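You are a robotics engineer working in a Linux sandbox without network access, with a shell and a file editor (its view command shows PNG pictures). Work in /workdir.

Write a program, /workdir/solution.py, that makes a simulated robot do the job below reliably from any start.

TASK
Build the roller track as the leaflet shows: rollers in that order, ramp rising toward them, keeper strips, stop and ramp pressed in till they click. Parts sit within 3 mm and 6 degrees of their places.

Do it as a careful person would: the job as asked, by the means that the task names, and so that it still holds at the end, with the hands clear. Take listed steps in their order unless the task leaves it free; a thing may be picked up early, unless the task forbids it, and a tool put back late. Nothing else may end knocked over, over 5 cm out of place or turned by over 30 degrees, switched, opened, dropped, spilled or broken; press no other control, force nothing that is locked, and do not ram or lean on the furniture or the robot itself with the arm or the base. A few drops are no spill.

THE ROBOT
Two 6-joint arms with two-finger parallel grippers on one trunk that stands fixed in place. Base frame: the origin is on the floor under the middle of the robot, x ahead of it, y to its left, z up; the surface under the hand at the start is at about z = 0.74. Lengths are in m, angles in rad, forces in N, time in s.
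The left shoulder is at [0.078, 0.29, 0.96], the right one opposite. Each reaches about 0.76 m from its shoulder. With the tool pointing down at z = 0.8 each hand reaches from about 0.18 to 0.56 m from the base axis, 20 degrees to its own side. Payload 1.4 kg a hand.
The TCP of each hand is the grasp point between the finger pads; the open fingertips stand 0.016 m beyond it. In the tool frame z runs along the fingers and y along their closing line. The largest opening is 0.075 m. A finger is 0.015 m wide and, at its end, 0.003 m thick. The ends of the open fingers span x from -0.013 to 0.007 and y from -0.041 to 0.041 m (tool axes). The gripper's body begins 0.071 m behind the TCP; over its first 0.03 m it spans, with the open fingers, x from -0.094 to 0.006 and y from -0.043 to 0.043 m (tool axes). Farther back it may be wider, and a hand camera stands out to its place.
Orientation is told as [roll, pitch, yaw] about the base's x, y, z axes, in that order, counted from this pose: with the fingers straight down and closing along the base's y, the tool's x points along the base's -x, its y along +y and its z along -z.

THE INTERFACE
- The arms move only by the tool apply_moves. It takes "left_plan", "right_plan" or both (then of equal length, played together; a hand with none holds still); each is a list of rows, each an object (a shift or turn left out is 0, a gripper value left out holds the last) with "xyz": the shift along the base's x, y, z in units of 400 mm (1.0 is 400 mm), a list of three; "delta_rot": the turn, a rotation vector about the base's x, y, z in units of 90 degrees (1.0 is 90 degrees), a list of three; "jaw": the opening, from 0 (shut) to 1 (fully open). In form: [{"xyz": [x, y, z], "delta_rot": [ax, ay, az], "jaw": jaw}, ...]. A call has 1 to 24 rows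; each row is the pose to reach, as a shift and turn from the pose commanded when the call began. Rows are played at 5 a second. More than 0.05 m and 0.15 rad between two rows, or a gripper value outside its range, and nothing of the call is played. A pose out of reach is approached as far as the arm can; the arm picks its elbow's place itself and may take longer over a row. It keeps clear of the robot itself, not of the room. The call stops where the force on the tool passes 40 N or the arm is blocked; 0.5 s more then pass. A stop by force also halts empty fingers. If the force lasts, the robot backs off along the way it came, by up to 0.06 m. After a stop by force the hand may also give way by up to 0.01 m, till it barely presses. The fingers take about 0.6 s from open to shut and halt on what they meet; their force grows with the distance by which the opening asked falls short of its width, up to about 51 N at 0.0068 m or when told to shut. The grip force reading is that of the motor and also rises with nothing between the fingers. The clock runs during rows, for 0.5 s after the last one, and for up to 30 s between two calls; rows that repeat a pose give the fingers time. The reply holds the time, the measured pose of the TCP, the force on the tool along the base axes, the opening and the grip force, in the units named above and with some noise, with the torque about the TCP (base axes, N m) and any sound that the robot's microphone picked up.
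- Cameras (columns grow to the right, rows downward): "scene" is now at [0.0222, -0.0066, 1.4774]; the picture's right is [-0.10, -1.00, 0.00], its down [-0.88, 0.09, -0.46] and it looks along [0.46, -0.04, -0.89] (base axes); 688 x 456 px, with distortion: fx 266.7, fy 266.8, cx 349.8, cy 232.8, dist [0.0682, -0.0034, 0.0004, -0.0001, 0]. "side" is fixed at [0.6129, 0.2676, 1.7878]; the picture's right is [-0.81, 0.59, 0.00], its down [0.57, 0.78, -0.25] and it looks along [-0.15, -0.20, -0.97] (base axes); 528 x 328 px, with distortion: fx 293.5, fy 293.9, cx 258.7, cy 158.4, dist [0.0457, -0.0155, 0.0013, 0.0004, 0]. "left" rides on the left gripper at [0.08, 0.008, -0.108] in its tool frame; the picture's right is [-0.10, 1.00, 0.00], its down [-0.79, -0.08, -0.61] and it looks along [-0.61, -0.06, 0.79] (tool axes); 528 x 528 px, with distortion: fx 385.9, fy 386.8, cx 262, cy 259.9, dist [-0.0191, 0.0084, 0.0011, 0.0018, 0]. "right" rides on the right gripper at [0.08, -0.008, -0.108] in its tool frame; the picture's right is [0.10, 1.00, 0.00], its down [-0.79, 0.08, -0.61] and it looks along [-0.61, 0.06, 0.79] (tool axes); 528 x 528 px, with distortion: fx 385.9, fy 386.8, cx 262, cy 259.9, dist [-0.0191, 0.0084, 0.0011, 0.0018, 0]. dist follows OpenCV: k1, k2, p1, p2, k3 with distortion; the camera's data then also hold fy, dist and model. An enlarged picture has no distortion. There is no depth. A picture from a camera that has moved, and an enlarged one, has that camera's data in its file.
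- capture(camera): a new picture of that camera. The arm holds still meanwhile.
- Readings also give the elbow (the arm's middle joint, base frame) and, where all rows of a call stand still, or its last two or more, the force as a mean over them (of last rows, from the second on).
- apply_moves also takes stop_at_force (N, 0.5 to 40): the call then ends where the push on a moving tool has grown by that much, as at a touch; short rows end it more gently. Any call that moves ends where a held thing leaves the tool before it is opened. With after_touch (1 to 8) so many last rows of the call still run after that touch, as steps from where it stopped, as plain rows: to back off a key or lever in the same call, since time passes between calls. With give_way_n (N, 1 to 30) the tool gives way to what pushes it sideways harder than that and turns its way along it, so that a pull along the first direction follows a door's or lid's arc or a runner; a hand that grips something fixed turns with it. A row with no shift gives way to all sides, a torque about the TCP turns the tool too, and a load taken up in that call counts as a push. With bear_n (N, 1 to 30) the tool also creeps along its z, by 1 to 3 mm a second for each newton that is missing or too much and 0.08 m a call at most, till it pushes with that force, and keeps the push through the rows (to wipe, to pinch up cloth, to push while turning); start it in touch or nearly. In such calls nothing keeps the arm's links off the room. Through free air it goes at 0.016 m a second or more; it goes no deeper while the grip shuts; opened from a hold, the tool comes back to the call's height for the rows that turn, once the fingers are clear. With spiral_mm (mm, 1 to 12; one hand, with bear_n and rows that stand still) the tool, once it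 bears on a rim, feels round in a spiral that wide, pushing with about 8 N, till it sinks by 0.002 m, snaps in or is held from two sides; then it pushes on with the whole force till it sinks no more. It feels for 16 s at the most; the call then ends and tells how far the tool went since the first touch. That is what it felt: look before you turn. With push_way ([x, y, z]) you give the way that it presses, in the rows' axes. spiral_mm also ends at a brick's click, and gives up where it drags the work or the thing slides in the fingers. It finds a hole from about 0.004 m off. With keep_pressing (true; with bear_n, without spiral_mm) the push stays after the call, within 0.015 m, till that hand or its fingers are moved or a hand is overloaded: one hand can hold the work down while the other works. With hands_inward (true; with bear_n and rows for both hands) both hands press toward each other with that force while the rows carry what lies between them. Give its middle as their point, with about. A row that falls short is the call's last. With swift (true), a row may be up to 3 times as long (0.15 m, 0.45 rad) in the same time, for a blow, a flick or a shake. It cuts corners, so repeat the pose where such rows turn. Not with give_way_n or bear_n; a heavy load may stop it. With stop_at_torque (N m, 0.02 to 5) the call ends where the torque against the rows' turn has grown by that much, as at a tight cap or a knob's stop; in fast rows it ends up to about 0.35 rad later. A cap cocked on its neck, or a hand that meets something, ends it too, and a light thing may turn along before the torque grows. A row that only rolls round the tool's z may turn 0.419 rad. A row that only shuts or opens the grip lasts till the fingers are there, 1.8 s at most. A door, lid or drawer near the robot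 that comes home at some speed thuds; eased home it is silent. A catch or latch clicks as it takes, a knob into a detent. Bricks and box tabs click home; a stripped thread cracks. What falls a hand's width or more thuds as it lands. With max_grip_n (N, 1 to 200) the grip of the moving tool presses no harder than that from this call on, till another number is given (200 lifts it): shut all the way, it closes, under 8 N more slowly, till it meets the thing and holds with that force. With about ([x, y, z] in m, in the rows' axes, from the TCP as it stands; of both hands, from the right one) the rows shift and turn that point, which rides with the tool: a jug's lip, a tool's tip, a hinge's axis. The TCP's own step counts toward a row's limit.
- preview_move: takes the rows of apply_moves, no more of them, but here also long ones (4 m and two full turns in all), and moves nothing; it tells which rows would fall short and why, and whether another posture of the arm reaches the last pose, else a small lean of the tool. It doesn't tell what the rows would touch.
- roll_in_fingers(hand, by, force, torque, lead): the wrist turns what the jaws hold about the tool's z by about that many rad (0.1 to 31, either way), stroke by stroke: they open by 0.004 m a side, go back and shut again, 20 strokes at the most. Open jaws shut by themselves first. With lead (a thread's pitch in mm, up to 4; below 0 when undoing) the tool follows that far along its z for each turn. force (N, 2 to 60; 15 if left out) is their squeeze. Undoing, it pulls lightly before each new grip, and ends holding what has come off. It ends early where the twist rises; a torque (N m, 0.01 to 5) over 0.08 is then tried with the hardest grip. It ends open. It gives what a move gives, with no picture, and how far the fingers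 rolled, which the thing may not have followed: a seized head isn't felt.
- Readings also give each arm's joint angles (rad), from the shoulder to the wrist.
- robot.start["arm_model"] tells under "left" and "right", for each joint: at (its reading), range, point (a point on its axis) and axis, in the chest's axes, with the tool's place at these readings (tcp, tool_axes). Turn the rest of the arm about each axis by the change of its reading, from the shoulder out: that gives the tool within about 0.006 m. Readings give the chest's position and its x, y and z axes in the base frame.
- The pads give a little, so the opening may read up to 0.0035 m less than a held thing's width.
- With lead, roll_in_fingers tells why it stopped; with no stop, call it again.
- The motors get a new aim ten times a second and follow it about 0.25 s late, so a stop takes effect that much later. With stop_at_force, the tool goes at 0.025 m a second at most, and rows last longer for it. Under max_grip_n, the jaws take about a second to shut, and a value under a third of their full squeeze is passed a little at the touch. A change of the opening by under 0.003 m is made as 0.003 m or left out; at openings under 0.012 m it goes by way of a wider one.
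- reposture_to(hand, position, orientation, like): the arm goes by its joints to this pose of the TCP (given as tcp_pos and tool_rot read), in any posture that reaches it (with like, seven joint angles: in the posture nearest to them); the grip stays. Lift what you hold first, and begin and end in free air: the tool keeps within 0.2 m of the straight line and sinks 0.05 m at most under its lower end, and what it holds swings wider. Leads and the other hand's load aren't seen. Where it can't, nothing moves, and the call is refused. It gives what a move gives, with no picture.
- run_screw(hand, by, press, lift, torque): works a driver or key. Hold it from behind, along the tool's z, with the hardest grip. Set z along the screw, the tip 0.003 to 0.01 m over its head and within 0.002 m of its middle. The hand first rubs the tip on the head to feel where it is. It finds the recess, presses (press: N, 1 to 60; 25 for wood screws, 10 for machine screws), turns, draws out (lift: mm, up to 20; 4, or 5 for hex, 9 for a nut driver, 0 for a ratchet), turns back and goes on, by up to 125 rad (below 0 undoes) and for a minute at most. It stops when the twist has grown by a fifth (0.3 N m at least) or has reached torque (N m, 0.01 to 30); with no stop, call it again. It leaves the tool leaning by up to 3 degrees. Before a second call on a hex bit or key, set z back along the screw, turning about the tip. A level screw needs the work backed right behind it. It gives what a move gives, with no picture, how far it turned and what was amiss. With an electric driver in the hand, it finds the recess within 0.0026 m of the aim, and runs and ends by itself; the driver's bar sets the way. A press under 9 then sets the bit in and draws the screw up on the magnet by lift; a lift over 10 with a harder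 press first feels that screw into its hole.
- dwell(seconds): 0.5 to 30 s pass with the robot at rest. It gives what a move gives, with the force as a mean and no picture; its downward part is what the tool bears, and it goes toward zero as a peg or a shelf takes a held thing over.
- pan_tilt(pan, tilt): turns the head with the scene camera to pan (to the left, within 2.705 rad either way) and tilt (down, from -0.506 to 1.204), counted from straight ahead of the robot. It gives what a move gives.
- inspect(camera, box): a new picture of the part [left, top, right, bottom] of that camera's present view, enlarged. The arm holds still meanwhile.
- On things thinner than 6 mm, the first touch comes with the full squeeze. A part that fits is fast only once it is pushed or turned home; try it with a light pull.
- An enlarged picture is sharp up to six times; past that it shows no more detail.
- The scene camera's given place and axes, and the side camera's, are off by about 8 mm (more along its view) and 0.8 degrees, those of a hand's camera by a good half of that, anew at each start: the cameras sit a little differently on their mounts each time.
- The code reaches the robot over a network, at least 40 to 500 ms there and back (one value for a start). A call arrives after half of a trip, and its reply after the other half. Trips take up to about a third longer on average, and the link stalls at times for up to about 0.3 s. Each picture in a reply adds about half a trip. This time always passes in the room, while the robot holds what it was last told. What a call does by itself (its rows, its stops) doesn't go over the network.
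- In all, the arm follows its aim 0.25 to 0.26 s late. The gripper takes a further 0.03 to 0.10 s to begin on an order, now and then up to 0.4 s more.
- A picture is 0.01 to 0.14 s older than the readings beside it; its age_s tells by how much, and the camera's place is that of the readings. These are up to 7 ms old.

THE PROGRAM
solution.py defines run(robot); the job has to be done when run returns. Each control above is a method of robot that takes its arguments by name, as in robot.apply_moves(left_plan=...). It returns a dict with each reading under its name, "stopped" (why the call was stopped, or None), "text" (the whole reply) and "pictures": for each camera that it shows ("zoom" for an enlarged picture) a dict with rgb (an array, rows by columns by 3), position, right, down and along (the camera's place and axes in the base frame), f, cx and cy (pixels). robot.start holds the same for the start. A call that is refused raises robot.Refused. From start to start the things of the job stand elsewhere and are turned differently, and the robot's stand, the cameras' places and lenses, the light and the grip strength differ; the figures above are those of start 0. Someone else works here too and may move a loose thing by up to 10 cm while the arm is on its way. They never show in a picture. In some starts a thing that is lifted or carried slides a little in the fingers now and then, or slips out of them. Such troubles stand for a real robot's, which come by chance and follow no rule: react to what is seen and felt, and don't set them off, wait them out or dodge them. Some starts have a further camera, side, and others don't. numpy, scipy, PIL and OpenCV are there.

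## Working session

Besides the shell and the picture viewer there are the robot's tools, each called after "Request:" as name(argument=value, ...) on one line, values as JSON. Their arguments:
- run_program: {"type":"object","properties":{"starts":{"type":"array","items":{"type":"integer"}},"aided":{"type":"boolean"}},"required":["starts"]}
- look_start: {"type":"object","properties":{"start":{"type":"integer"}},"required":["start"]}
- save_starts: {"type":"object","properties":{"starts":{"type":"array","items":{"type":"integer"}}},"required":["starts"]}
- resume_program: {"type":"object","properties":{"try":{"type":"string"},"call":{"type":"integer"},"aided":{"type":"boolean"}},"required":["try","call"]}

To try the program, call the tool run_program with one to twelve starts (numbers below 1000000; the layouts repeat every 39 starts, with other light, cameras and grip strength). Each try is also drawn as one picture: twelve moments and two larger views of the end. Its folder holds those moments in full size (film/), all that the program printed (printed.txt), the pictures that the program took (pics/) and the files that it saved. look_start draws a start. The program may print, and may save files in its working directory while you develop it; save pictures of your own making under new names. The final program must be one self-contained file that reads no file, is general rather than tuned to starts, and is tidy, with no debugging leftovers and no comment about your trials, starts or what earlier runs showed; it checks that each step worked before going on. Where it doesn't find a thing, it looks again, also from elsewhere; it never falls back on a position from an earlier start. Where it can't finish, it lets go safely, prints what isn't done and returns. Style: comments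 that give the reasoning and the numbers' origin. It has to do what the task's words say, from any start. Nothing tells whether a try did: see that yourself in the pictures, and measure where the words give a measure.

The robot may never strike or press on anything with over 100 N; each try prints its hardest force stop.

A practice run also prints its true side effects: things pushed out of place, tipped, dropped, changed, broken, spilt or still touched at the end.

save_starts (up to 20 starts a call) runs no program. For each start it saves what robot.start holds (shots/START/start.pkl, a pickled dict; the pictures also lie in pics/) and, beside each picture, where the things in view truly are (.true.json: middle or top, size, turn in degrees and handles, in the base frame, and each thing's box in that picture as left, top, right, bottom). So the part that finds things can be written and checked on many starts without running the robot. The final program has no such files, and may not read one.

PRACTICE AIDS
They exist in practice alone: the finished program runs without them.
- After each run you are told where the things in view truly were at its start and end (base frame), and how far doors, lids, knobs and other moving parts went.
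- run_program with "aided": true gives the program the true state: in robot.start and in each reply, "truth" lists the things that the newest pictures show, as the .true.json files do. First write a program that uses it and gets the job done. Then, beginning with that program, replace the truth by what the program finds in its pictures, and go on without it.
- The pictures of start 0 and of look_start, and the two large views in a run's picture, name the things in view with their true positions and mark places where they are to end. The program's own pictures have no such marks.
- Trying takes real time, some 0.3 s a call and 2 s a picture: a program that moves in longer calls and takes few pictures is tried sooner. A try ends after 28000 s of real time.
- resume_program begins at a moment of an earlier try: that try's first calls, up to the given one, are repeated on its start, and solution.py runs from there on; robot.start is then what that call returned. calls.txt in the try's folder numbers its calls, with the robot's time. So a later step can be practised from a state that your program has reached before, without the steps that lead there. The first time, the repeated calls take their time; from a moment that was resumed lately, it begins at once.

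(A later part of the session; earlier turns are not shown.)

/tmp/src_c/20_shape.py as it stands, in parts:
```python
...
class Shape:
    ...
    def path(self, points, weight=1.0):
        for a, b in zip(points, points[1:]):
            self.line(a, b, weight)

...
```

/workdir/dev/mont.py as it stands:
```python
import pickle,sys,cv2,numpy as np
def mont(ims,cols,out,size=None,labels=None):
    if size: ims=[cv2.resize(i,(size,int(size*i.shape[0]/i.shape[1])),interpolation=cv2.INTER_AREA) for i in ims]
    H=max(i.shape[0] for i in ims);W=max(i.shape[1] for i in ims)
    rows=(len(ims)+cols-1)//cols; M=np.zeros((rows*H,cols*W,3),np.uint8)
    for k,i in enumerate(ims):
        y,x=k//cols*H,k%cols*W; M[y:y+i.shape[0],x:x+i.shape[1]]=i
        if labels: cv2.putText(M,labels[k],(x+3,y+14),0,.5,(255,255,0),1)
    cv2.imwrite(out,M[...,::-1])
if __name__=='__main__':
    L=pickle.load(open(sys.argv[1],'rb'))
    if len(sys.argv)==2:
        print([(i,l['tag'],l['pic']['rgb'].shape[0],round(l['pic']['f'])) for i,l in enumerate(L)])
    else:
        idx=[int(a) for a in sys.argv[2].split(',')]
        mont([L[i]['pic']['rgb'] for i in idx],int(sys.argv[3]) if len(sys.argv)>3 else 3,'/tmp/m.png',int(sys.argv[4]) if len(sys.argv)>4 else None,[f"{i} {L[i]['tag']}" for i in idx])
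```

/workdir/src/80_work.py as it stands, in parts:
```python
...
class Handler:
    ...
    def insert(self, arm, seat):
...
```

```bash
cd /workdir && python3 - <<'E'
import sys; sys.path.insert(0,'dev')
from mont import mont
import cv2
d='runs/059_start4001/pics/'
n=['1076_right','1083_right','1088_right','1092_scene','1104_right','1108_scene','1126_scene','1145_scene','1157_right','1163_right','1168_right','1173_right']
mont([cv2.imread(d+k+'.png')[...,::-1] for k in n],4,'/tmp/m.png',400,n)
E
sed -n 1,200p src/90_job.py
```

```text
# ---------------------------------------------------------------- the job

MOST_STAGES, MOST_TROUBLES = 80, 30  # a smooth job takes about 20 stages
SETBACKS = (Trouble, ValueError, IndexError, cv2.error)  # an odd picture may also upset a computation


class Lost(Trouble):
    """A part is nowhere to be seen."""


class Job:
    def __init__(self, robot):
        self.bench = Bench(robot)
        self.handler = Handler(self.bench)
        self.doubted = []  # seats in which a part would not go home
        self.pops = 0  # those that have been seen to
        self.failures = {}  # by part

    def undone(self, places=PLACES):
        sitting = [self.bench.sitting(seat) for _, seat in places]
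        return [place for place, part in zip(places, sitting) if not (part and (part.fast or part.kind.round))]

    def prepare(self):
        """The fixtures are the yardstick for the arms, so none may move while they are measured."""
        for _ in range(3):
            self.bench.survey()
            if self.bench.calibrate() and not self.bench.review():
                return
        raise Trouble("the hands' cameras don't make out the bench")

    def choices(self, places):
        """Shares the parts out among the places; gives the pairs of part and seat in the order to try them."""
        bench, ranked = self.bench, []
        for kind in dict.fromkeys(kind for kind, _ in places):
            # A seated roller may have to move on, to free the only notch that another one can be brought to.
            parts = [p for p in bench.parts if p.kind is kind and (p.seat is None or kind.round)]
            seats = [seat for k, seat in places if k is kind and (kind.round or not bench.sitting(seat))]
            if not parts or not seats:
                continue
            costs = rough_costs(bench, kind, parts, seats)
            costs += 5 * (costs > 0) * np.array([[p.seat is not None] for p in parts])
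            for i, j in zip(*linear_sum_assignment(costs)):
                part, seat, cost = parts[i], seats[j], costs[i, j]
                others = [p for p in bench.parts if p is not part and p in bench.things]
                if bench.sitting(seat) is part:
                    continue
                # Rollers that need a free notch on their way go first. Of the strips, the standing ones
                # are in the way of the others, and so is one that lies on another.
                rank = -cost if kind.round else cost - 30 * part.T[2, 2] - 1000 * (part.middle[2] - TABLE)
                rank += 20 * self.failures.get(part, 0) - 500 * (cost == 0) - 1000 * (part not in bench.things)
                place = apply(bench.channel.T @ seat, kind.middle)
                ranked.append((rank + 200 * any(norm(p.middle - place) < 0.02 for p in others), part, seat))
        if not ranked:
            raise Lost("a part is missing")
        return [choice[1:] for choice in sorted(ranked, key=lambda choice: choice[0])]

    def plan_for(self, choices):
        """A plan that brings one of the parts to its seat, or else one that makes a part easier to take."""
        bench = self.bench
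        for part, seat in choices:
            plan = Plan(bench, part, seat)
            if part not in bench.things or plan.first_step()[1]:
                return plan
        for part, seat in choices:
            # What has been tried in vain counts against either way.
            detour = Detour(bench, part, seat)
            cost = detour.first_step()[0] + 5 * self.failures.get(part, 0)
            if cost > 12:  # dragging takes that much at least
                dragging = Dragging(bench, part, seat)
                if dragging.way and dragging.cost + 1.5 * len(part.trail) < cost:
                    return dragging
            if cost < NEVER or part.lies_at(bench.channel.T @ seat):
                return detour
        raise Trouble(f"no hand reaches the {choices[0][0].kind.name}")

    def press_home(self, part):
        """One that doesn't snap is pressed harder and at other spots. If it lies low and still stays silent,
        it was home before, given that a snap is unaccounted for or that putting it in anew hasn't helped."""
        link, heights = self.bench.link, []
        for along, limit in zip((0, 0.052, -0.052) if part.kind is KEEPER else (0, 0), (33, 37, 37)):
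            part.fast, high = self.handler.press(part, along, limit)
            heights.append(high)
            note("pressed", part.fast, "%.1f" % (high * 1e3), truth(part.kind.name.split()[-1], part.middle))
            if part.fast:
                return
        heard = link.snaps - link.pops > sum(other.fast for other in self.bench.seated)
        part.fast = np.abs(heights).max() < 0.004 and (heard or any(seat is part.seat for seat in self.doubted))
        if not part.fast:
            self.doubted.append(part.seat)
            part.seat = None
            raise Trouble(f"the {part.kind.name} doesn't click")

    def stage(self, places):
        """One stage of work on these places."""
        bench = self.bench
        for arm in bench.arms:
            # A part is taken anew if its hold has failed twice, and put by if its turn is over.
            if arm.held and (self.failures.get(arm.held, 0) % 3 == 2 or arm.held.kind not in dict(places)):
                self.handler.put_away(arm)
                bench.review()
        for _, seat in self.undone(places):
            if bench.sitting(seat) and not any(arm.held for arm in bench.arms):
                return self.press_home(bench.sitting(seat))
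        choices = self.choices(places)
        choices = [(part, seat) for part, seat in choices if part not in bench.things or bench.astray(part)] or choices
        plan = self.plan_for(choices)
        part, seat = plan.part, plan.seat
        part.seat, snaps = None, bench.link.snaps
        try:
            if isinstance(plan, Dragging):
                return self.handler.drag(plan)
            there = self.handler.move(plan, all(seat is not other for other in self.doubted))
        except Trouble:
            self.failures[part] = self.failures.get(part, 0) + 1
            raise
        if there:
            part.seat, part.fast = seat, bench.link.snaps > snaps and not part.kind.round
            bench.move_channel(bench.channel.T)
            note("SEATED", part.kind.name, "t %.0f" % bench.link.last["time_s"], truth(part.kind.name.split()[-1], part.middle), truth("channel"))

    def work(self):
        troubles, upset = 0, False
        for _ in range(MOST_STAGES):
            try:
                if upset:
                    self.handler.get_clear()
                    self.bench.review()
                    upset = False
                if self.bench.link.pops > self.pops:  # the sound doesn't tell which part came out
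                    self.pops = self.bench.link.pops
                    for part in self.bench.seated:
                        part.fast = False
                    self.bench.review()
                places = next((step for step in STEPS if self.undone(step)), None)
                if places is None:
                    return
                self.handler.trying = None
                self.stage(places)
                if not self.undone(places):  # a look at the whole before the next step
                    self.bench.review()
                    checkpoint(self.bench, "step%d" % [s is places for s in STEPS].index(True))
            except SETBACKS as trouble:
                note("TROUBLE", trouble if isinstance(trouble, Trouble) else traceback.format_exc())
                troubles, upset = troubles + (6 if isinstance(trouble, Lost) else 1), True
                if troubles > MOST_TROUBLES:
                    raise
                print("Setback:", trouble)

    def leave(self):
        """Hands empty and clear of the work."""
        with suppress(Trouble):
            if any(arm.held or arm.T[2, 3] < TABLE + 0.1 for arm in self.bench.arms):
                self.handler.get_clear()
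        for arm in self.bench.arms:
            with suppress(Trouble):
                if arm.held:
                    self.handler.put_away(arm)
                self.bench.park(arm)


def run(robot):
    job = Job(robot)
    try:
        job.prepare()
        checkpoint(job.bench, "cal")
        job.work()
    except SETBACKS as trouble:
        print("Gave up:", trouble)
    finally:
        job.leave()
    undone = job.undone()
    print("Not done: " + ", ".join(kind.name for kind, _ in undone) if undone else "The roller track is built.")
```

View /tmp/m.png

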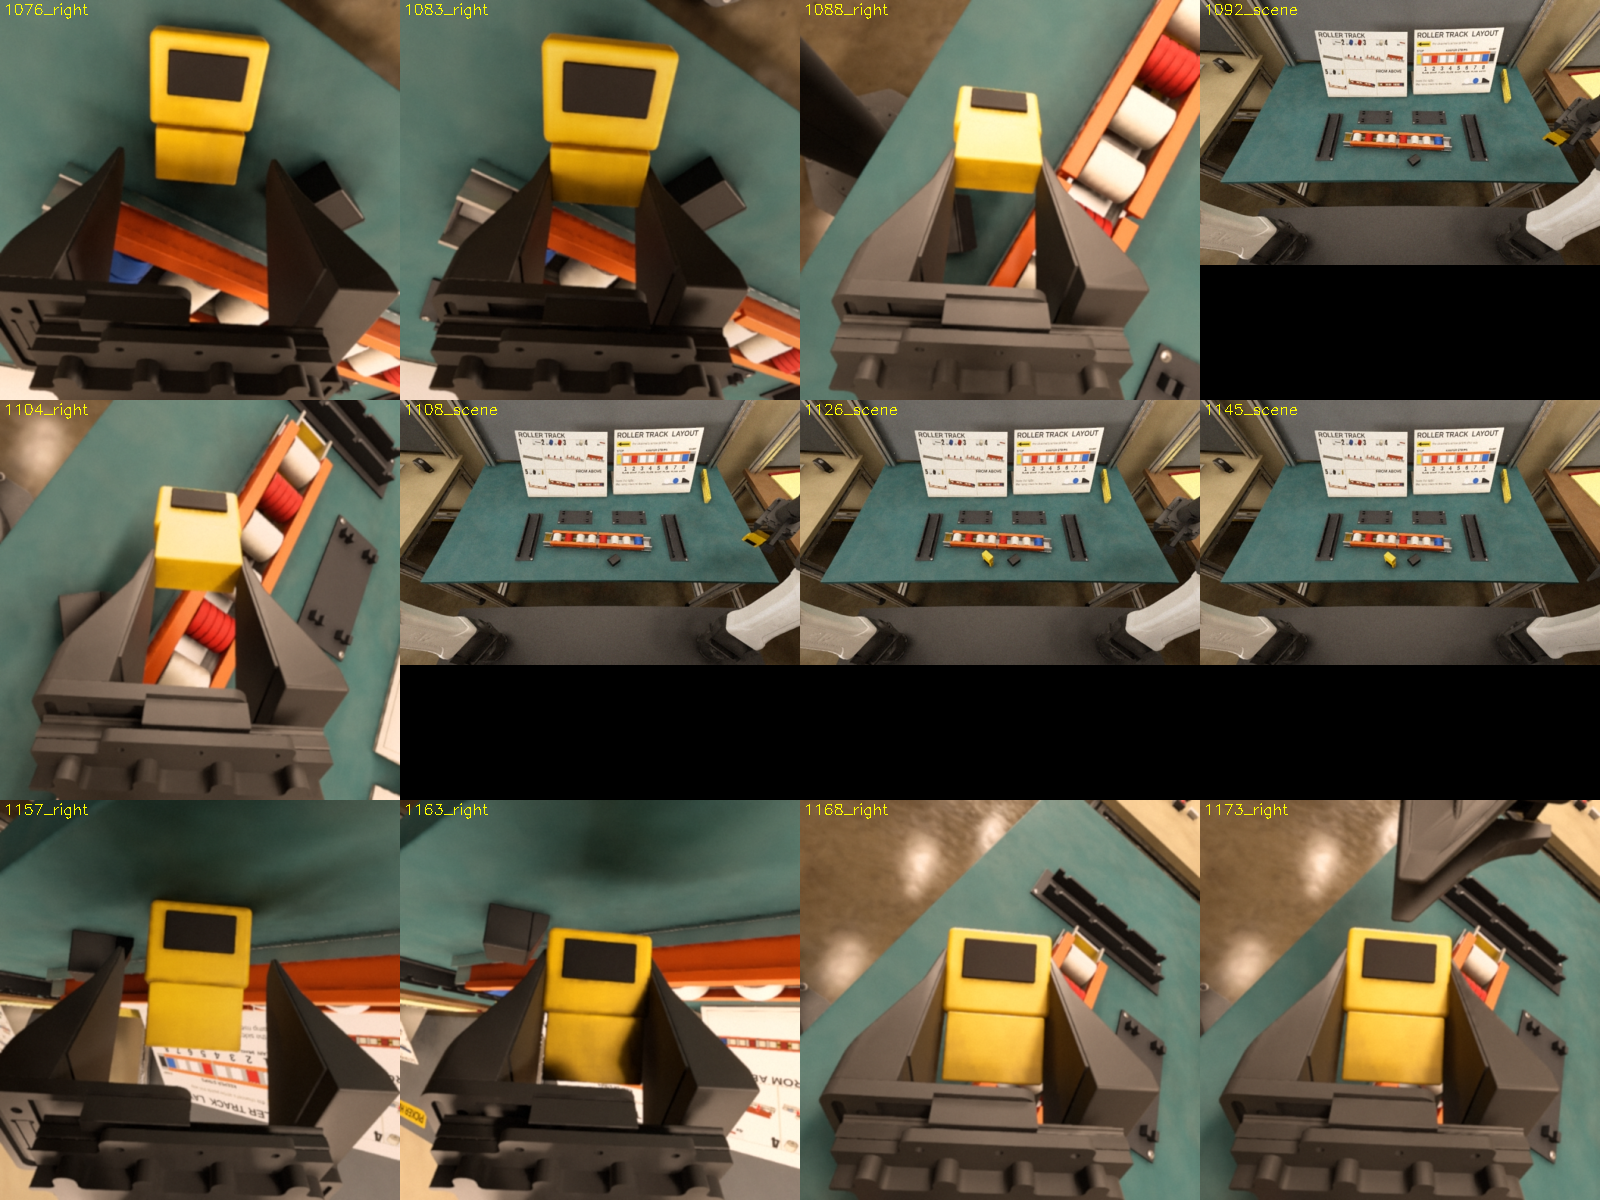

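Request:
run_program(starts=[5031,5033,5034,5035,5036,5037,5039,5041,5044,5045])

```text
start 5031: the program ran to its end; ended at 1309 s after 750 calls; force stops 0; side effects: none; picture: runs/060_start5031/film.png
truly, at the start (base frame, m): track channel middle [0.367, 0.03, 0.756], turned -92.0 degrees; plain roller middle [0.306, 0.335, 0.763], turned 0.0 degrees; brake roller middle [0.372, -0.335, 0.763], turned 0.0 degrees; plain roller middle [0.437, 0.335, 0.763], turned 0.0 degrees; plain roller middle [0.504, 0.335, 0.763], turned 0.0 degrees; brake roller middle [0.503, -0.335, 0.763], turned 0.0 degrees; plain roller middle [0.437, -0.335, 0.763], turned 0.0 degrees; plain roller middle [0.305, -0.335, 0.763], turned 0.0 degrees; entry roller middle [0.371, 0.335, 0.763], turned 0.0 degrees; keeper strip middle [0.635, 0.174, 0.745], turned 91.0 degrees; keeper strip middle [0.486, 0.136, 0.763], turned 73.0 degrees; keeper strip middle [0.49, -0.135, 0.763], turned -90.0 degrees; keeper strip middle [0.603, -0.068, 0.745], turned 101.0 degrees; carton stop middle [0.251, -0.124, 0.751], turned -154.0 degrees; entry ramp middle [0.257, 0.185, 0.755], turned -75.0 degrees
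truly, at the end (base frame, m): track channel middle [0.367, 0.03, 0.756], turned -92.0 degrees; plain roller middle [0.373, 0.212, 0.765], turned -92.0 degrees; brake roller middle [0.366, 0.005, 0.765], turned 88.0 degrees; plain roller middle [0.37, 0.108, 0.765], turned -92.0 degrees; plain roller middle [0.368, 0.056, 0.765], turned -92.0 degrees; brake roller middle [0.371, 0.16, 0.765], turned 88.0 degrees; plain roller middle [0.362, -0.1, 0.765], turned 88.0 degrees; plain roller middle [0.364, -0.048, 0.765], turned 88.0 degrees; entry roller middle [0.361, -0.152, 0.765], turned -92.0 degrees; keeper strip middle [0.392, -0.075, 0.762], turned -92.0 degrees; keeper strip middle [0.399, 0.133, 0.762], turned 88.0 degrees; keeper strip middle [0.336, -0.073, 0.762], turned -92.0 degrees; keeper strip middle [0.343, 0.135, 0.762], turned 88.0 degrees; carton stop middle [0.375, 0.255, 0.778], turned 88.0 degrees; entry ramp middle [0.359, -0.192, 0.764], turned -92.0 degrees
Setback: the fingers met something beside the keeper strip
The roller track is built.

start 5033: the program ran to its end; ended at 1492 s after 801 calls; force stops 0; side effects: none; picture: runs/060_start5033/film.png
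truly, at the start (base frame, m): track channel middle [0.454, -0.091, 0.756], turned -84.0 degrees; plain roller middle [0.356, 0.285, 0.763], turned 0.0 degrees; brake roller middle [0.422, -0.385, 0.763], turned 0.0 degrees; plain roller middle [0.487, 0.285, 0.763], turned 0.0 degrees; plain roller middle [0.554, 0.285, 0.763], turned 0.0 degrees; brake roller middle [0.553, -0.385, 0.763], turned 0.0 degrees; plain roller middle [0.487, -0.385, 0.763], turned 0.0 degrees; plain roller middle [0.355, -0.385, 0.763], turned 0.0 degrees; entry roller middle [0.421, 0.285, 0.763], turned 0.0 degrees; keeper strip middle [0.541, 0.085, 0.763], turned -90.0 degrees; keeper strip middle [0.308, 0.144, 0.745], turned 69.0 degrees; keeper strip middle [0.658, -0.252, 0.745], turned 93.0 degrees; keeper strip middle [0.588, -0.185, 0.763], turned -90.0 degrees; carton stop middle [0.263, -0.352, 0.751], turned -8.0 degrees; entry ramp middle [0.303, -0.123, 0.755], turned -114.0 degrees
truly, at the end (base frame, m): track channel middle [0.453, -0.092, 0.756], turned -84.0 degrees; plain roller middle [0.434, 0.089, 0.765], turned -84.0 degrees; brake roller middle [0.456, -0.117, 0.765], turned 96.0 degrees; plain roller middle [0.45, -0.065, 0.765], turned -84.0 degrees; plain roller middle [0.445, -0.014, 0.765], turned -83.0 degrees; brake roller middle [0.439, 0.038, 0.765], turned 95.0 degrees; plain roller middle [0.467, -0.221, 0.765], turned -84.0 degrees; plain roller middle [0.461, -0.169, 0.765], turned -84.0 degrees; entry roller middle [0.472, -0.273, 0.765], turned -84.0 degrees; keeper strip middle [0.415, 0.009, 0.762], turned -84.0 degrees; keeper strip middle [0.436, -0.198, 0.762], turned -84.0 degrees; keeper strip middle [0.47, 0.015, 0.762], turned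 96.0 degrees; keeper strip middle [0.492, -0.192, 0.762], turned 96.0 degrees; carton stop middle [0.43, 0.132, 0.778], turned -84.0 degrees; entry ramp middle [0.476, -0.312, 0.764], turned -84.0 degrees
The roller track is built.

start 5034: the program ran to its end; ended at 1339 s after 743 calls; force stops 0; side effects: none; picture: runs/060_start5034/film.png
truly, at the start (base frame, m): track channel middle [0.456, 0.031, 0.756], turned -95.0 degrees; plain roller middle [0.356, 0.385, 0.763], turned 0.0 degrees; brake roller middle [0.422, -0.285, 0.763], turned 0.0 degrees; plain roller middle [0.487, 0.385, 0.763], turned 0.0 degrees; plain roller middle [0.554, 0.385, 0.763], turned 0.0 degrees; brake roller middle [0.553, -0.285, 0.763], turned 0.0 degrees; plain roller middle [0.487, -0.285, 0.763], turned 0.0 degrees; plain roller middle [0.355, -0.285, 0.763], turned 0.0 degrees; entry roller middle [0.421, 0.385, 0.763], turned 0.0 degrees; keeper strip middle [0.289, 0.083, 0.745], turned -174.0 degrees; keeper strip middle [0.62, 0.369, 0.745], turned 106.0 degrees; keeper strip middle [0.541, -0.085, 0.763], turned -90.0 degrees; keeper strip middle [0.655, -0.11, 0.745], turned -74.0 degrees; carton stop middle [0.344, 0.027, 0.751], turned -147.0 degrees; entry ramp middle [0.648, 0.13, 0.755], turned -34.0 degrees
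truly, at the end (base frame, m): track channel middle [0.456, 0.031, 0.756], turned -95.0 degrees; plain roller middle [0.473, 0.212, 0.765], turned -95.0 degrees; brake roller middle [0.453, 0.005, 0.765], turned 84.0 degrees; plain roller middle [0.463, 0.108, 0.765], turned -96.0 degrees; plain roller middle [0.459, 0.056, 0.765], turned -95.0 degrees; brake roller middle [0.468, 0.161, 0.765], turned 84.0 degrees; plain roller middle [0.449, -0.046, 0.765], turned 85.0 degrees; plain roller middle [0.444, -0.098, 0.765], turned 84.0 degrees; entry roller middle [0.438, -0.15, 0.765], turned -95.0 degrees; keeper strip middle [0.494, 0.132, 0.762], turned 85.0 degrees; keeper strip middle [0.438, 0.137, 0.762], turned 85.0 degrees; keeper strip middle [0.418, -0.07, 0.762], turned -95.0 degrees; keeper strip middle [0.474, -0.075, 0.762], turned 85.0 degrees; carton stop middle [0.477, 0.255, 0.778], turned 85.0 degrees; entry ramp middle [0.435, -0.19, 0.764], turned -95.0 degrees
The roller track is built.

start 5035: the program ran to its end; ended at 1593 s after 752 calls; force stops 0; side effects: none; picture: runs/060_start5035/film.png
truly, at the start (base frame, m): track channel middle [0.426, 0.01, 0.756], turned -94.0 degrees; plain roller middle [0.356, 0.385, 0.763], turned 0.0 degrees; brake roller middle [0.422, -0.285, 0.763], turned 0.0 degrees; plain roller middle [0.487, 0.385, 0.763], turned 0.0 degrees; plain roller middle [0.554, 0.385, 0.763], turned 0.0 degrees; brake roller middle [0.553, -0.285, 0.763], turned 0.0 degrees; plain roller middle [0.487, -0.285, 0.763], turned 0.0 degrees; plain roller middle [0.355, -0.285, 0.763], turned 0.0 degrees; entry roller middle [0.421, 0.385, 0.763], turned 0.0 degrees; keeper strip middle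 [0.301, 0.18, 0.745], turned 104.0 degrees; keeper strip middle [0.666, 0.117, 0.745], turned 105.0 degrees; keeper strip middle [0.54, -0.085, 0.763], turned -90.0 degrees; keeper strip middle [0.577, -0.126, 0.763], turned -96.0 degrees; carton stop middle [0.294, -0.056, 0.751], turned -32.0 degrees; entry ramp middle [0.296, 0.022, 0.755], turned -32.0 degrees
truly, at the end (base frame, m): track channel middle [0.426, 0.01, 0.756], turned -94.0 degrees; plain roller middle [0.44, 0.191, 0.765], turned -94.0 degrees; brake roller middle [0.423, -0.016, 0.765], turned 85.0 degrees; plain roller middle [0.432, 0.087, 0.765], turned -94.0 degrees; plain roller middle [0.428, 0.035, 0.765], turned -95.0 degrees; brake roller middle [0.436, 0.139, 0.765], turned 86.0 degrees; plain roller middle [0.416, -0.12, 0.765], turned 85.0 degrees; plain roller middle [0.42, -0.068, 0.765], turned 85.0 degrees; entry roller middle [0.412, -0.171, 0.765], turned -94.0 degrees; keeper strip middle [0.462, 0.111, 0.762], turned 86.0 degrees; keeper strip middle [0.39, -0.092, 0.762], turned 86.0 degrees; keeper strip middle [0.406, 0.115, 0.762], turned -94.0 degrees; keeper strip middle [0.446, -0.096, 0.762], turned -95.0 degrees; carton stop middle [0.443, 0.234, 0.778], turned -95.0 degrees; entry ramp middle [0.409, -0.212, 0.764], turned -94.0 degrees
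The roller track is built.

start 5036: the program ran to its end; ended at 1377 s after 773 calls; force stops 0; side effects: none; picture: runs/060_start5036/film.png
truly, at the start (base frame, m): track channel middle [0.4, -0.044, 0.756], turned -97.0 degrees; plain roller middle [0.306, 0.285, 0.763], turned 0.0 degrees; brake roller middle [0.372, -0.385, 0.763], turned 0.0 degrees; plain roller middle [0.437, 0.285, 0.763], turned 0.0 degrees; plain roller middle [0.504, 0.285, 0.763], turned 0.0 degrees; brake roller middle [0.503, -0.385, 0.763], turned 0.0 degrees; plain roller middle [0.437, -0.385, 0.763], turned 0.0 degrees; plain roller middle [0.305, -0.385, 0.763], turned 0.0 degrees; entry roller middle [0.371, 0.285, 0.763], turned 0.0 degrees; keeper strip middle [0.284, -0.026, 0.745], turned -79.0 degrees; keeper strip middle [0.568, 0.13, 0.748], turned -116.0 degrees; keeper strip middle [0.49, -0.185, 0.763], turned -90.0 degrees; keeper strip middle [0.579, -0.183, 0.747], turned 85.0 degrees; carton stop middle [0.27, -0.251, 0.751], turned -63.0 degrees; entry ramp middle [0.266, 0.182, 0.755], turned 180.0 degrees; track layout card middle [0.728, -0.264, 0.873], turned -92.0 degrees
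truly, at the end (base frame, m): track channel middle [0.4, -0.044, 0.756], turned -97.0 degrees; plain roller middle [0.409, 0.034, 0.765], turned -97.0 degrees; brake roller middle [0.397, -0.07, 0.765], turned 83.0 degrees; plain roller middle [0.421, 0.137, 0.765], turned -97.0 degrees; plain roller middle [0.403, -0.019, 0.765], turned -97.0 degrees; brake roller middle [0.415, 0.085, 0.765], turned 83.0 degrees; plain roller middle [0.391, -0.121, 0.765], turned 84.0 degrees; plain roller middle [0.385, -0.173, 0.765], turned 83.0 degrees; entry roller middle [0.378, -0.224, 0.765], turned -97.0 degrees; keeper strip middle [0.36, -0.144, 0.762], turned -97.0 degrees; keeper strip middle [0.384, 0.062, 0.762], turned 83.0 degrees; keeper strip middle [0.416, -0.15, 0.762], turned 83.0 degrees; keeper strip middle [0.44, 0.056, 0.762], turned -97.0 degrees; carton stop middle [0.426, 0.179, 0.778], turned -97.0 degrees; entry ramp middle [0.374, -0.265, 0.764], turned -97.0 degrees
The roller track is built.

start 5037: the program ran to its end; ended at 1771 s after 777 calls; force stops 0; side effects: none; picture: runs/060_start5037/film.png
truly, at the start (base frame, m): track channel middle [0.445, 0.05, 0.756], turned -90.0 degrees; plain roller middle [0.356, 0.385, 0.763], turned 0.0 degrees; brake roller middle [0.422, -0.285, 0.763], turned 0.0 degrees; plain roller middle [0.487, 0.385, 0.763], turned 0.0 degrees; plain roller middle [0.554, 0.385, 0.763], turned 0.0 degrees; brake roller middle [0.553, -0.285, 0.763], turned 0.0 degrees; plain roller middle [0.487, -0.285, 0.763], turned 0.0 degrees; plain roller middle [0.355, -0.285, 0.763], turned 0.0 degrees; entry roller middle [0.421, 0.385, 0.763], turned 0.0 degrees; keeper strip middle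 [0.541, 0.186, 0.763], turned -90.0 degrees; keeper strip middle [0.589, 0.185, 0.763], turned -90.0 degrees; keeper strip middle [0.614, 0.02, 0.745], turned 152.0 degrees; keeper strip middle [0.628, -0.242, 0.747], turned 95.0 degrees; carton stop middle [0.334, 0.043, 0.751], turned -49.0 degrees; entry ramp middle [0.673, 0.207, 0.755], turned 151.0 degrees
truly, at the end (base frame, m): track channel middle [0.444, 0.05, 0.756], turned -90.0 degrees; plain roller middle [0.444, 0.232, 0.765], turned -90.0 degrees; brake roller middle [0.443, 0.024, 0.765], turned 89.0 degrees; plain roller middle [0.444, 0.075, 0.765], turned -90.0 degrees; plain roller middle [0.443, 0.127, 0.765], turned -90.0 degrees; brake roller middle [0.444, 0.18, 0.765], turned 90.0 degrees; plain roller middle [0.443, -0.08, 0.765], turned 90.0 degrees; plain roller middle [0.443, -0.028, 0.765], turned 90.0 degrees; entry roller middle [0.443, -0.132, 0.765], turned -89.0 degrees; keeper strip middle [0.416, 0.153, 0.762], turned -90.0 degrees; keeper strip middle [0.472, 0.153, 0.762], turned -90.0 degrees; keeper strip middle [0.471, -0.054, 0.762], turned 90.0 degrees; keeper strip middle [0.415, -0.054, 0.762], turned 90.0 degrees; carton stop middle [0.444, 0.275, 0.778], turned -90.0 degrees; entry ramp middle [0.443, -0.172, 0.764], turned -90.0 degrees
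The roller track is built.

start 5039: the program ran to its end; ended at 1304 s after 721 calls; force stops 0; side effects: none; picture: runs/060_start5039/film.png
truly, at the start (base frame, m): track channel middle [0.345, 0.05, 0.756], turned -90.0 degrees; plain roller middle [0.256, 0.385, 0.763], turned 0.0 degrees; brake roller middle [0.322, -0.285, 0.763], turned 0.0 degrees; plain roller middle [0.387, 0.385, 0.763], turned 0.0 degrees; plain roller middle [0.454, 0.385, 0.763], turned 0.0 degrees; brake roller middle [0.453, -0.285, 0.763], turned 0.0 degrees; plain roller middle [0.387, -0.285, 0.763], turned 0.0 degrees; plain roller middle [0.255, -0.285, 0.763], turned 0.0 degrees; entry roller middle [0.321, 0.385, 0.763], turned 0.0 degrees; keeper strip middle [0.428, 0.221, 0.763], turned 107.0 degrees; keeper strip middle [0.489, 0.185, 0.763], turned -90.0 degrees; keeper strip middle [0.208, -0.263, 0.747], turned -93.0 degrees; keeper strip middle [0.565, 0.168, 0.745], turned -93.0 degrees; carton stop middle [0.241, -0.066, 0.751], turned 119.0 degrees; entry ramp middle [0.23, 0.184, 0.755], turned -61.0 degrees; track layout card middle [0.72, -0.219, 0.873], turned -91.0 degrees
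truly, at the end (base frame, m): track channel middle [0.344, 0.05, 0.756], turned -90.0 degrees; plain roller middle [0.344, 0.232, 0.765], turned -90.0 degrees; brake roller middle [0.344, 0.024, 0.765], turned 90.0 degrees; plain roller middle [0.344, 0.128, 0.765], turned -90.0 degrees; plain roller middle [0.344, 0.075, 0.765], turned -90.0 degrees; brake roller middle [0.344, 0.179, 0.765], turned 90.0 degrees; plain roller middle [0.344, -0.028, 0.765], turned 90.0 degrees; plain roller middle [0.344, -0.08, 0.765], turned 90.0 degrees; entry roller middle [0.344, -0.132, 0.765], turned -90.0 degrees; keeper strip middle [0.372, 0.154, 0.762], turned -90.0 degrees; keeper strip middle [0.316, -0.054, 0.762], turned -90.0 degrees; keeper strip middle [0.316, 0.154, 0.762], turned 90.0 degrees; keeper strip middle [0.372, -0.054, 0.762], turned 90.0 degrees; carton stop middle [0.344, 0.275, 0.778], turned -90.0 degrees; entry ramp middle [0.344, -0.172, 0.764], turned -90.0 degrees
The roller track is built.

start 5041: the program ran to its end; ended at 1615 s after 828 calls; force stops 0; side effects: none; picture: runs/060_start5041/film.png
truly, at the start (base frame, m): track channel middle [0.472, 0.02, 0.756], turned -87.0 degrees; plain roller middle [0.356, 0.335, 0.763], turned 0.0 degrees; brake roller middle [0.422, -0.335, 0.763], turned 0.0 degrees; plain roller middle [0.487, 0.335, 0.763], turned 0.0 degrees; plain roller middle [0.554, 0.335, 0.763], turned 0.0 degrees; brake roller middle [0.553, -0.335, 0.763], turned 0.0 degrees; plain roller middle [0.487, -0.335, 0.763], turned 0.0 degrees; plain roller middle [0.355, -0.335, 0.763], turned 0.0 degrees; entry roller middle [0.421, 0.335, 0.763], turned 0.0 degrees; keeper strip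 middle [0.541, 0.135, 0.763], turned -90.0 degrees; keeper strip middle [0.632, 0.135, 0.747], turned -101.0 degrees; keeper strip middle [0.54, -0.135, 0.763], turned -90.0 degrees; keeper strip middle [0.646, -0.178, 0.745], turned 89.0 degrees; carton stop middle [0.294, -0.179, 0.751], turned 140.0 degrees; entry ramp middle [0.36, -0.091, 0.755], turned 99.0 degrees
truly, at the end (base frame, m): track channel middle [0.471, 0.02, 0.756], turned -87.0 degrees; plain roller middle [0.461, 0.202, 0.765], turned -87.0 degrees; brake roller middle [0.472, -0.005, 0.765], turned 93.0 degrees; plain roller middle [0.469, 0.046, 0.765], turned -87.0 degrees; plain roller middle [0.467, 0.098, 0.765], turned -87.0 degrees; brake roller middle [0.464, 0.15, 0.765], turned 93.0 degrees; plain roller middle [0.475, -0.057, 0.765], turned 93.0 degrees; plain roller middle [0.478, -0.11, 0.765], turned 93.0 degrees; entry roller middle [0.481, -0.162, 0.765], turned -87.0 degrees; keeper strip middle [0.494, 0.125, 0.762], turned -87.0 degrees; keeper strip middle [0.438, 0.122, 0.762], turned 93.0 degrees; keeper strip middle [0.449, -0.085, 0.762], turned 93.0 degrees; keeper strip middle [0.505, -0.082, 0.762], turned 93.0 degrees; carton stop middle [0.459, 0.245, 0.778], turned -87.0 degrees; entry ramp middle [0.483, -0.201, 0.764], turned -87.0 degrees
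The roller track is built.

start 5044: the program ran to its end; ended at 1559 s after 718 calls; force stops 0; side effects: none; picture: runs/060_start5044/film.png
truly, at the start (base frame, m): track channel middle [0.375, -0.097, 0.756], turned 88.0 degrees; plain roller middle [0.306, 0.235, 0.763], turned 0.0 degrees; brake roller middle [0.372, -0.435, 0.763], turned 0.0 degrees; plain roller middle [0.437, 0.235, 0.763], turned 0.0 degrees; plain roller middle [0.504, 0.235, 0.763], turned 0.0 degrees; brake roller middle [0.503, -0.435, 0.763], turned 0.0 degrees; plain roller middle [0.437, -0.435, 0.763], turned 0.0 degrees; plain roller middle [0.305, -0.435, 0.763], turned 0.0 degrees; entry roller middle [0.371, 0.235, 0.763], turned 0.0 degrees; keeper strip middle [0.636, 0.085, 0.745], turned -85.0 degrees; keeper strip middle [0.539, 0.035, 0.763], turned -90.0 degrees; keeper strip middle [0.49, -0.235, 0.763], turned -90.0 degrees; keeper strip middle [0.523, -0.26, 0.763], turned -90.0 degrees; carton stop middle [0.614, -0.115, 0.751], turned 172.0 degrees; entry ramp middle [0.258, 0.141, 0.755], turned -129.0 degrees
truly, at the end (base frame, m): track channel middle [0.374, -0.097, 0.756], turned 88.0 degrees; plain roller middle [0.373, -0.123, 0.765], turned -92.0 degrees; brake roller middle [0.369, -0.227, 0.765], turned 87.0 degrees; plain roller middle [0.377, -0.02, 0.765], turned -92.0 degrees; plain roller middle [0.379, 0.033, 0.765], turned -92.0 degrees; brake roller middle [0.375, -0.071, 0.765], turned 88.0 degrees; plain roller middle [0.371, -0.175, 0.765], turned 87.0 degrees; plain roller middle [0.367, -0.278, 0.765], turned 88.0 degrees; entry roller middle [0.381, 0.085, 0.765], turned -92.0 degrees; keeper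 strip middle [0.398, -0.202, 0.762], turned -92.0 degrees; keeper strip middle [0.407, 0.006, 0.762], turned -92.0 degrees; keeper strip middle [0.342, -0.2, 0.762], turned -92.0 degrees; keeper strip middle [0.351, 0.008, 0.762], turned -92.0 degrees; carton stop middle [0.366, -0.322, 0.778], turned -92.0 degrees; entry ramp middle [0.383, 0.125, 0.764], turned 87.0 degrees
The roller track is built.

start 5045: the program ran to its end; ended at 1418 s after 818 calls; force stops 0; side effects: none; picture: runs/060_start5045/film.png
truly, at the start (base frame, m): track channel middle [0.463, -0.031, 0.756], turned -94.0 degrees; plain roller middle [0.356, 0.335, 0.763], turned 0.0 degrees; brake roller middle [0.422, -0.335, 0.763], turned 0.0 degrees; plain roller middle [0.487, 0.335, 0.763], turned 0.0 degrees; plain roller middle [0.554, 0.335, 0.763], turned 0.0 degrees; brake roller middle [0.553, -0.335, 0.763], turned 0.0 degrees; plain roller middle [0.487, -0.335, 0.763], turned 0.0 degrees; plain roller middle [0.355, -0.335, 0.763], turned 0.0 degrees; entry roller middle [0.421, 0.335, 0.763], turned 0.0 degrees; keeper strip middle [0.643, 0.075, 0.745], turned 89.0 degrees; keeper strip middle [0.589, 0.135, 0.763], turned -90.0 degrees; keeper strip middle [0.54, -0.135, 0.763], turned -90.0 degrees; keeper strip middle [0.588, -0.135, 0.763], turned -90.0 degrees; carton stop middle [0.307, -0.006, 0.751], turned 37.0 degrees; entry ramp middle [0.634, 0.359, 0.755], turned 178.0 degrees
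truly, at the end (base frame, m): track channel middle [0.463, -0.031, 0.756], turned -94.0 degrees; plain roller middle [0.477, 0.15, 0.765], turned -94.0 degrees; brake roller middle [0.461, -0.057, 0.765], turned 86.0 degrees; plain roller middle [0.469, 0.046, 0.765], turned -95.0 degrees; plain roller middle [0.465, -0.005, 0.765], turned -94.0 degrees; brake roller middle [0.473, 0.098, 0.765], turned 85.0 degrees; plain roller middle [0.453, -0.161, 0.765], turned 86.0 degrees; plain roller middle [0.457, -0.109, 0.765], turned 85.0 degrees; entry roller middle [0.449, -0.212, 0.765], turned -94.0 degrees; keeper strip middle [0.443, 0.074, 0.762], turned 86.0 degrees; keeper strip middle [0.499, 0.07, 0.762], turned -94.0 degrees; keeper strip middle [0.427, -0.132, 0.762], turned 85.0 degrees; keeper strip middle [0.483, -0.137, 0.762], turned -95.0 degrees; carton stop middle [0.481, 0.193, 0.778], turned 85.0 degrees; entry ramp middle [0.446, -0.253, 0.764], turned -94.0 degrees
The roller track is built.
```

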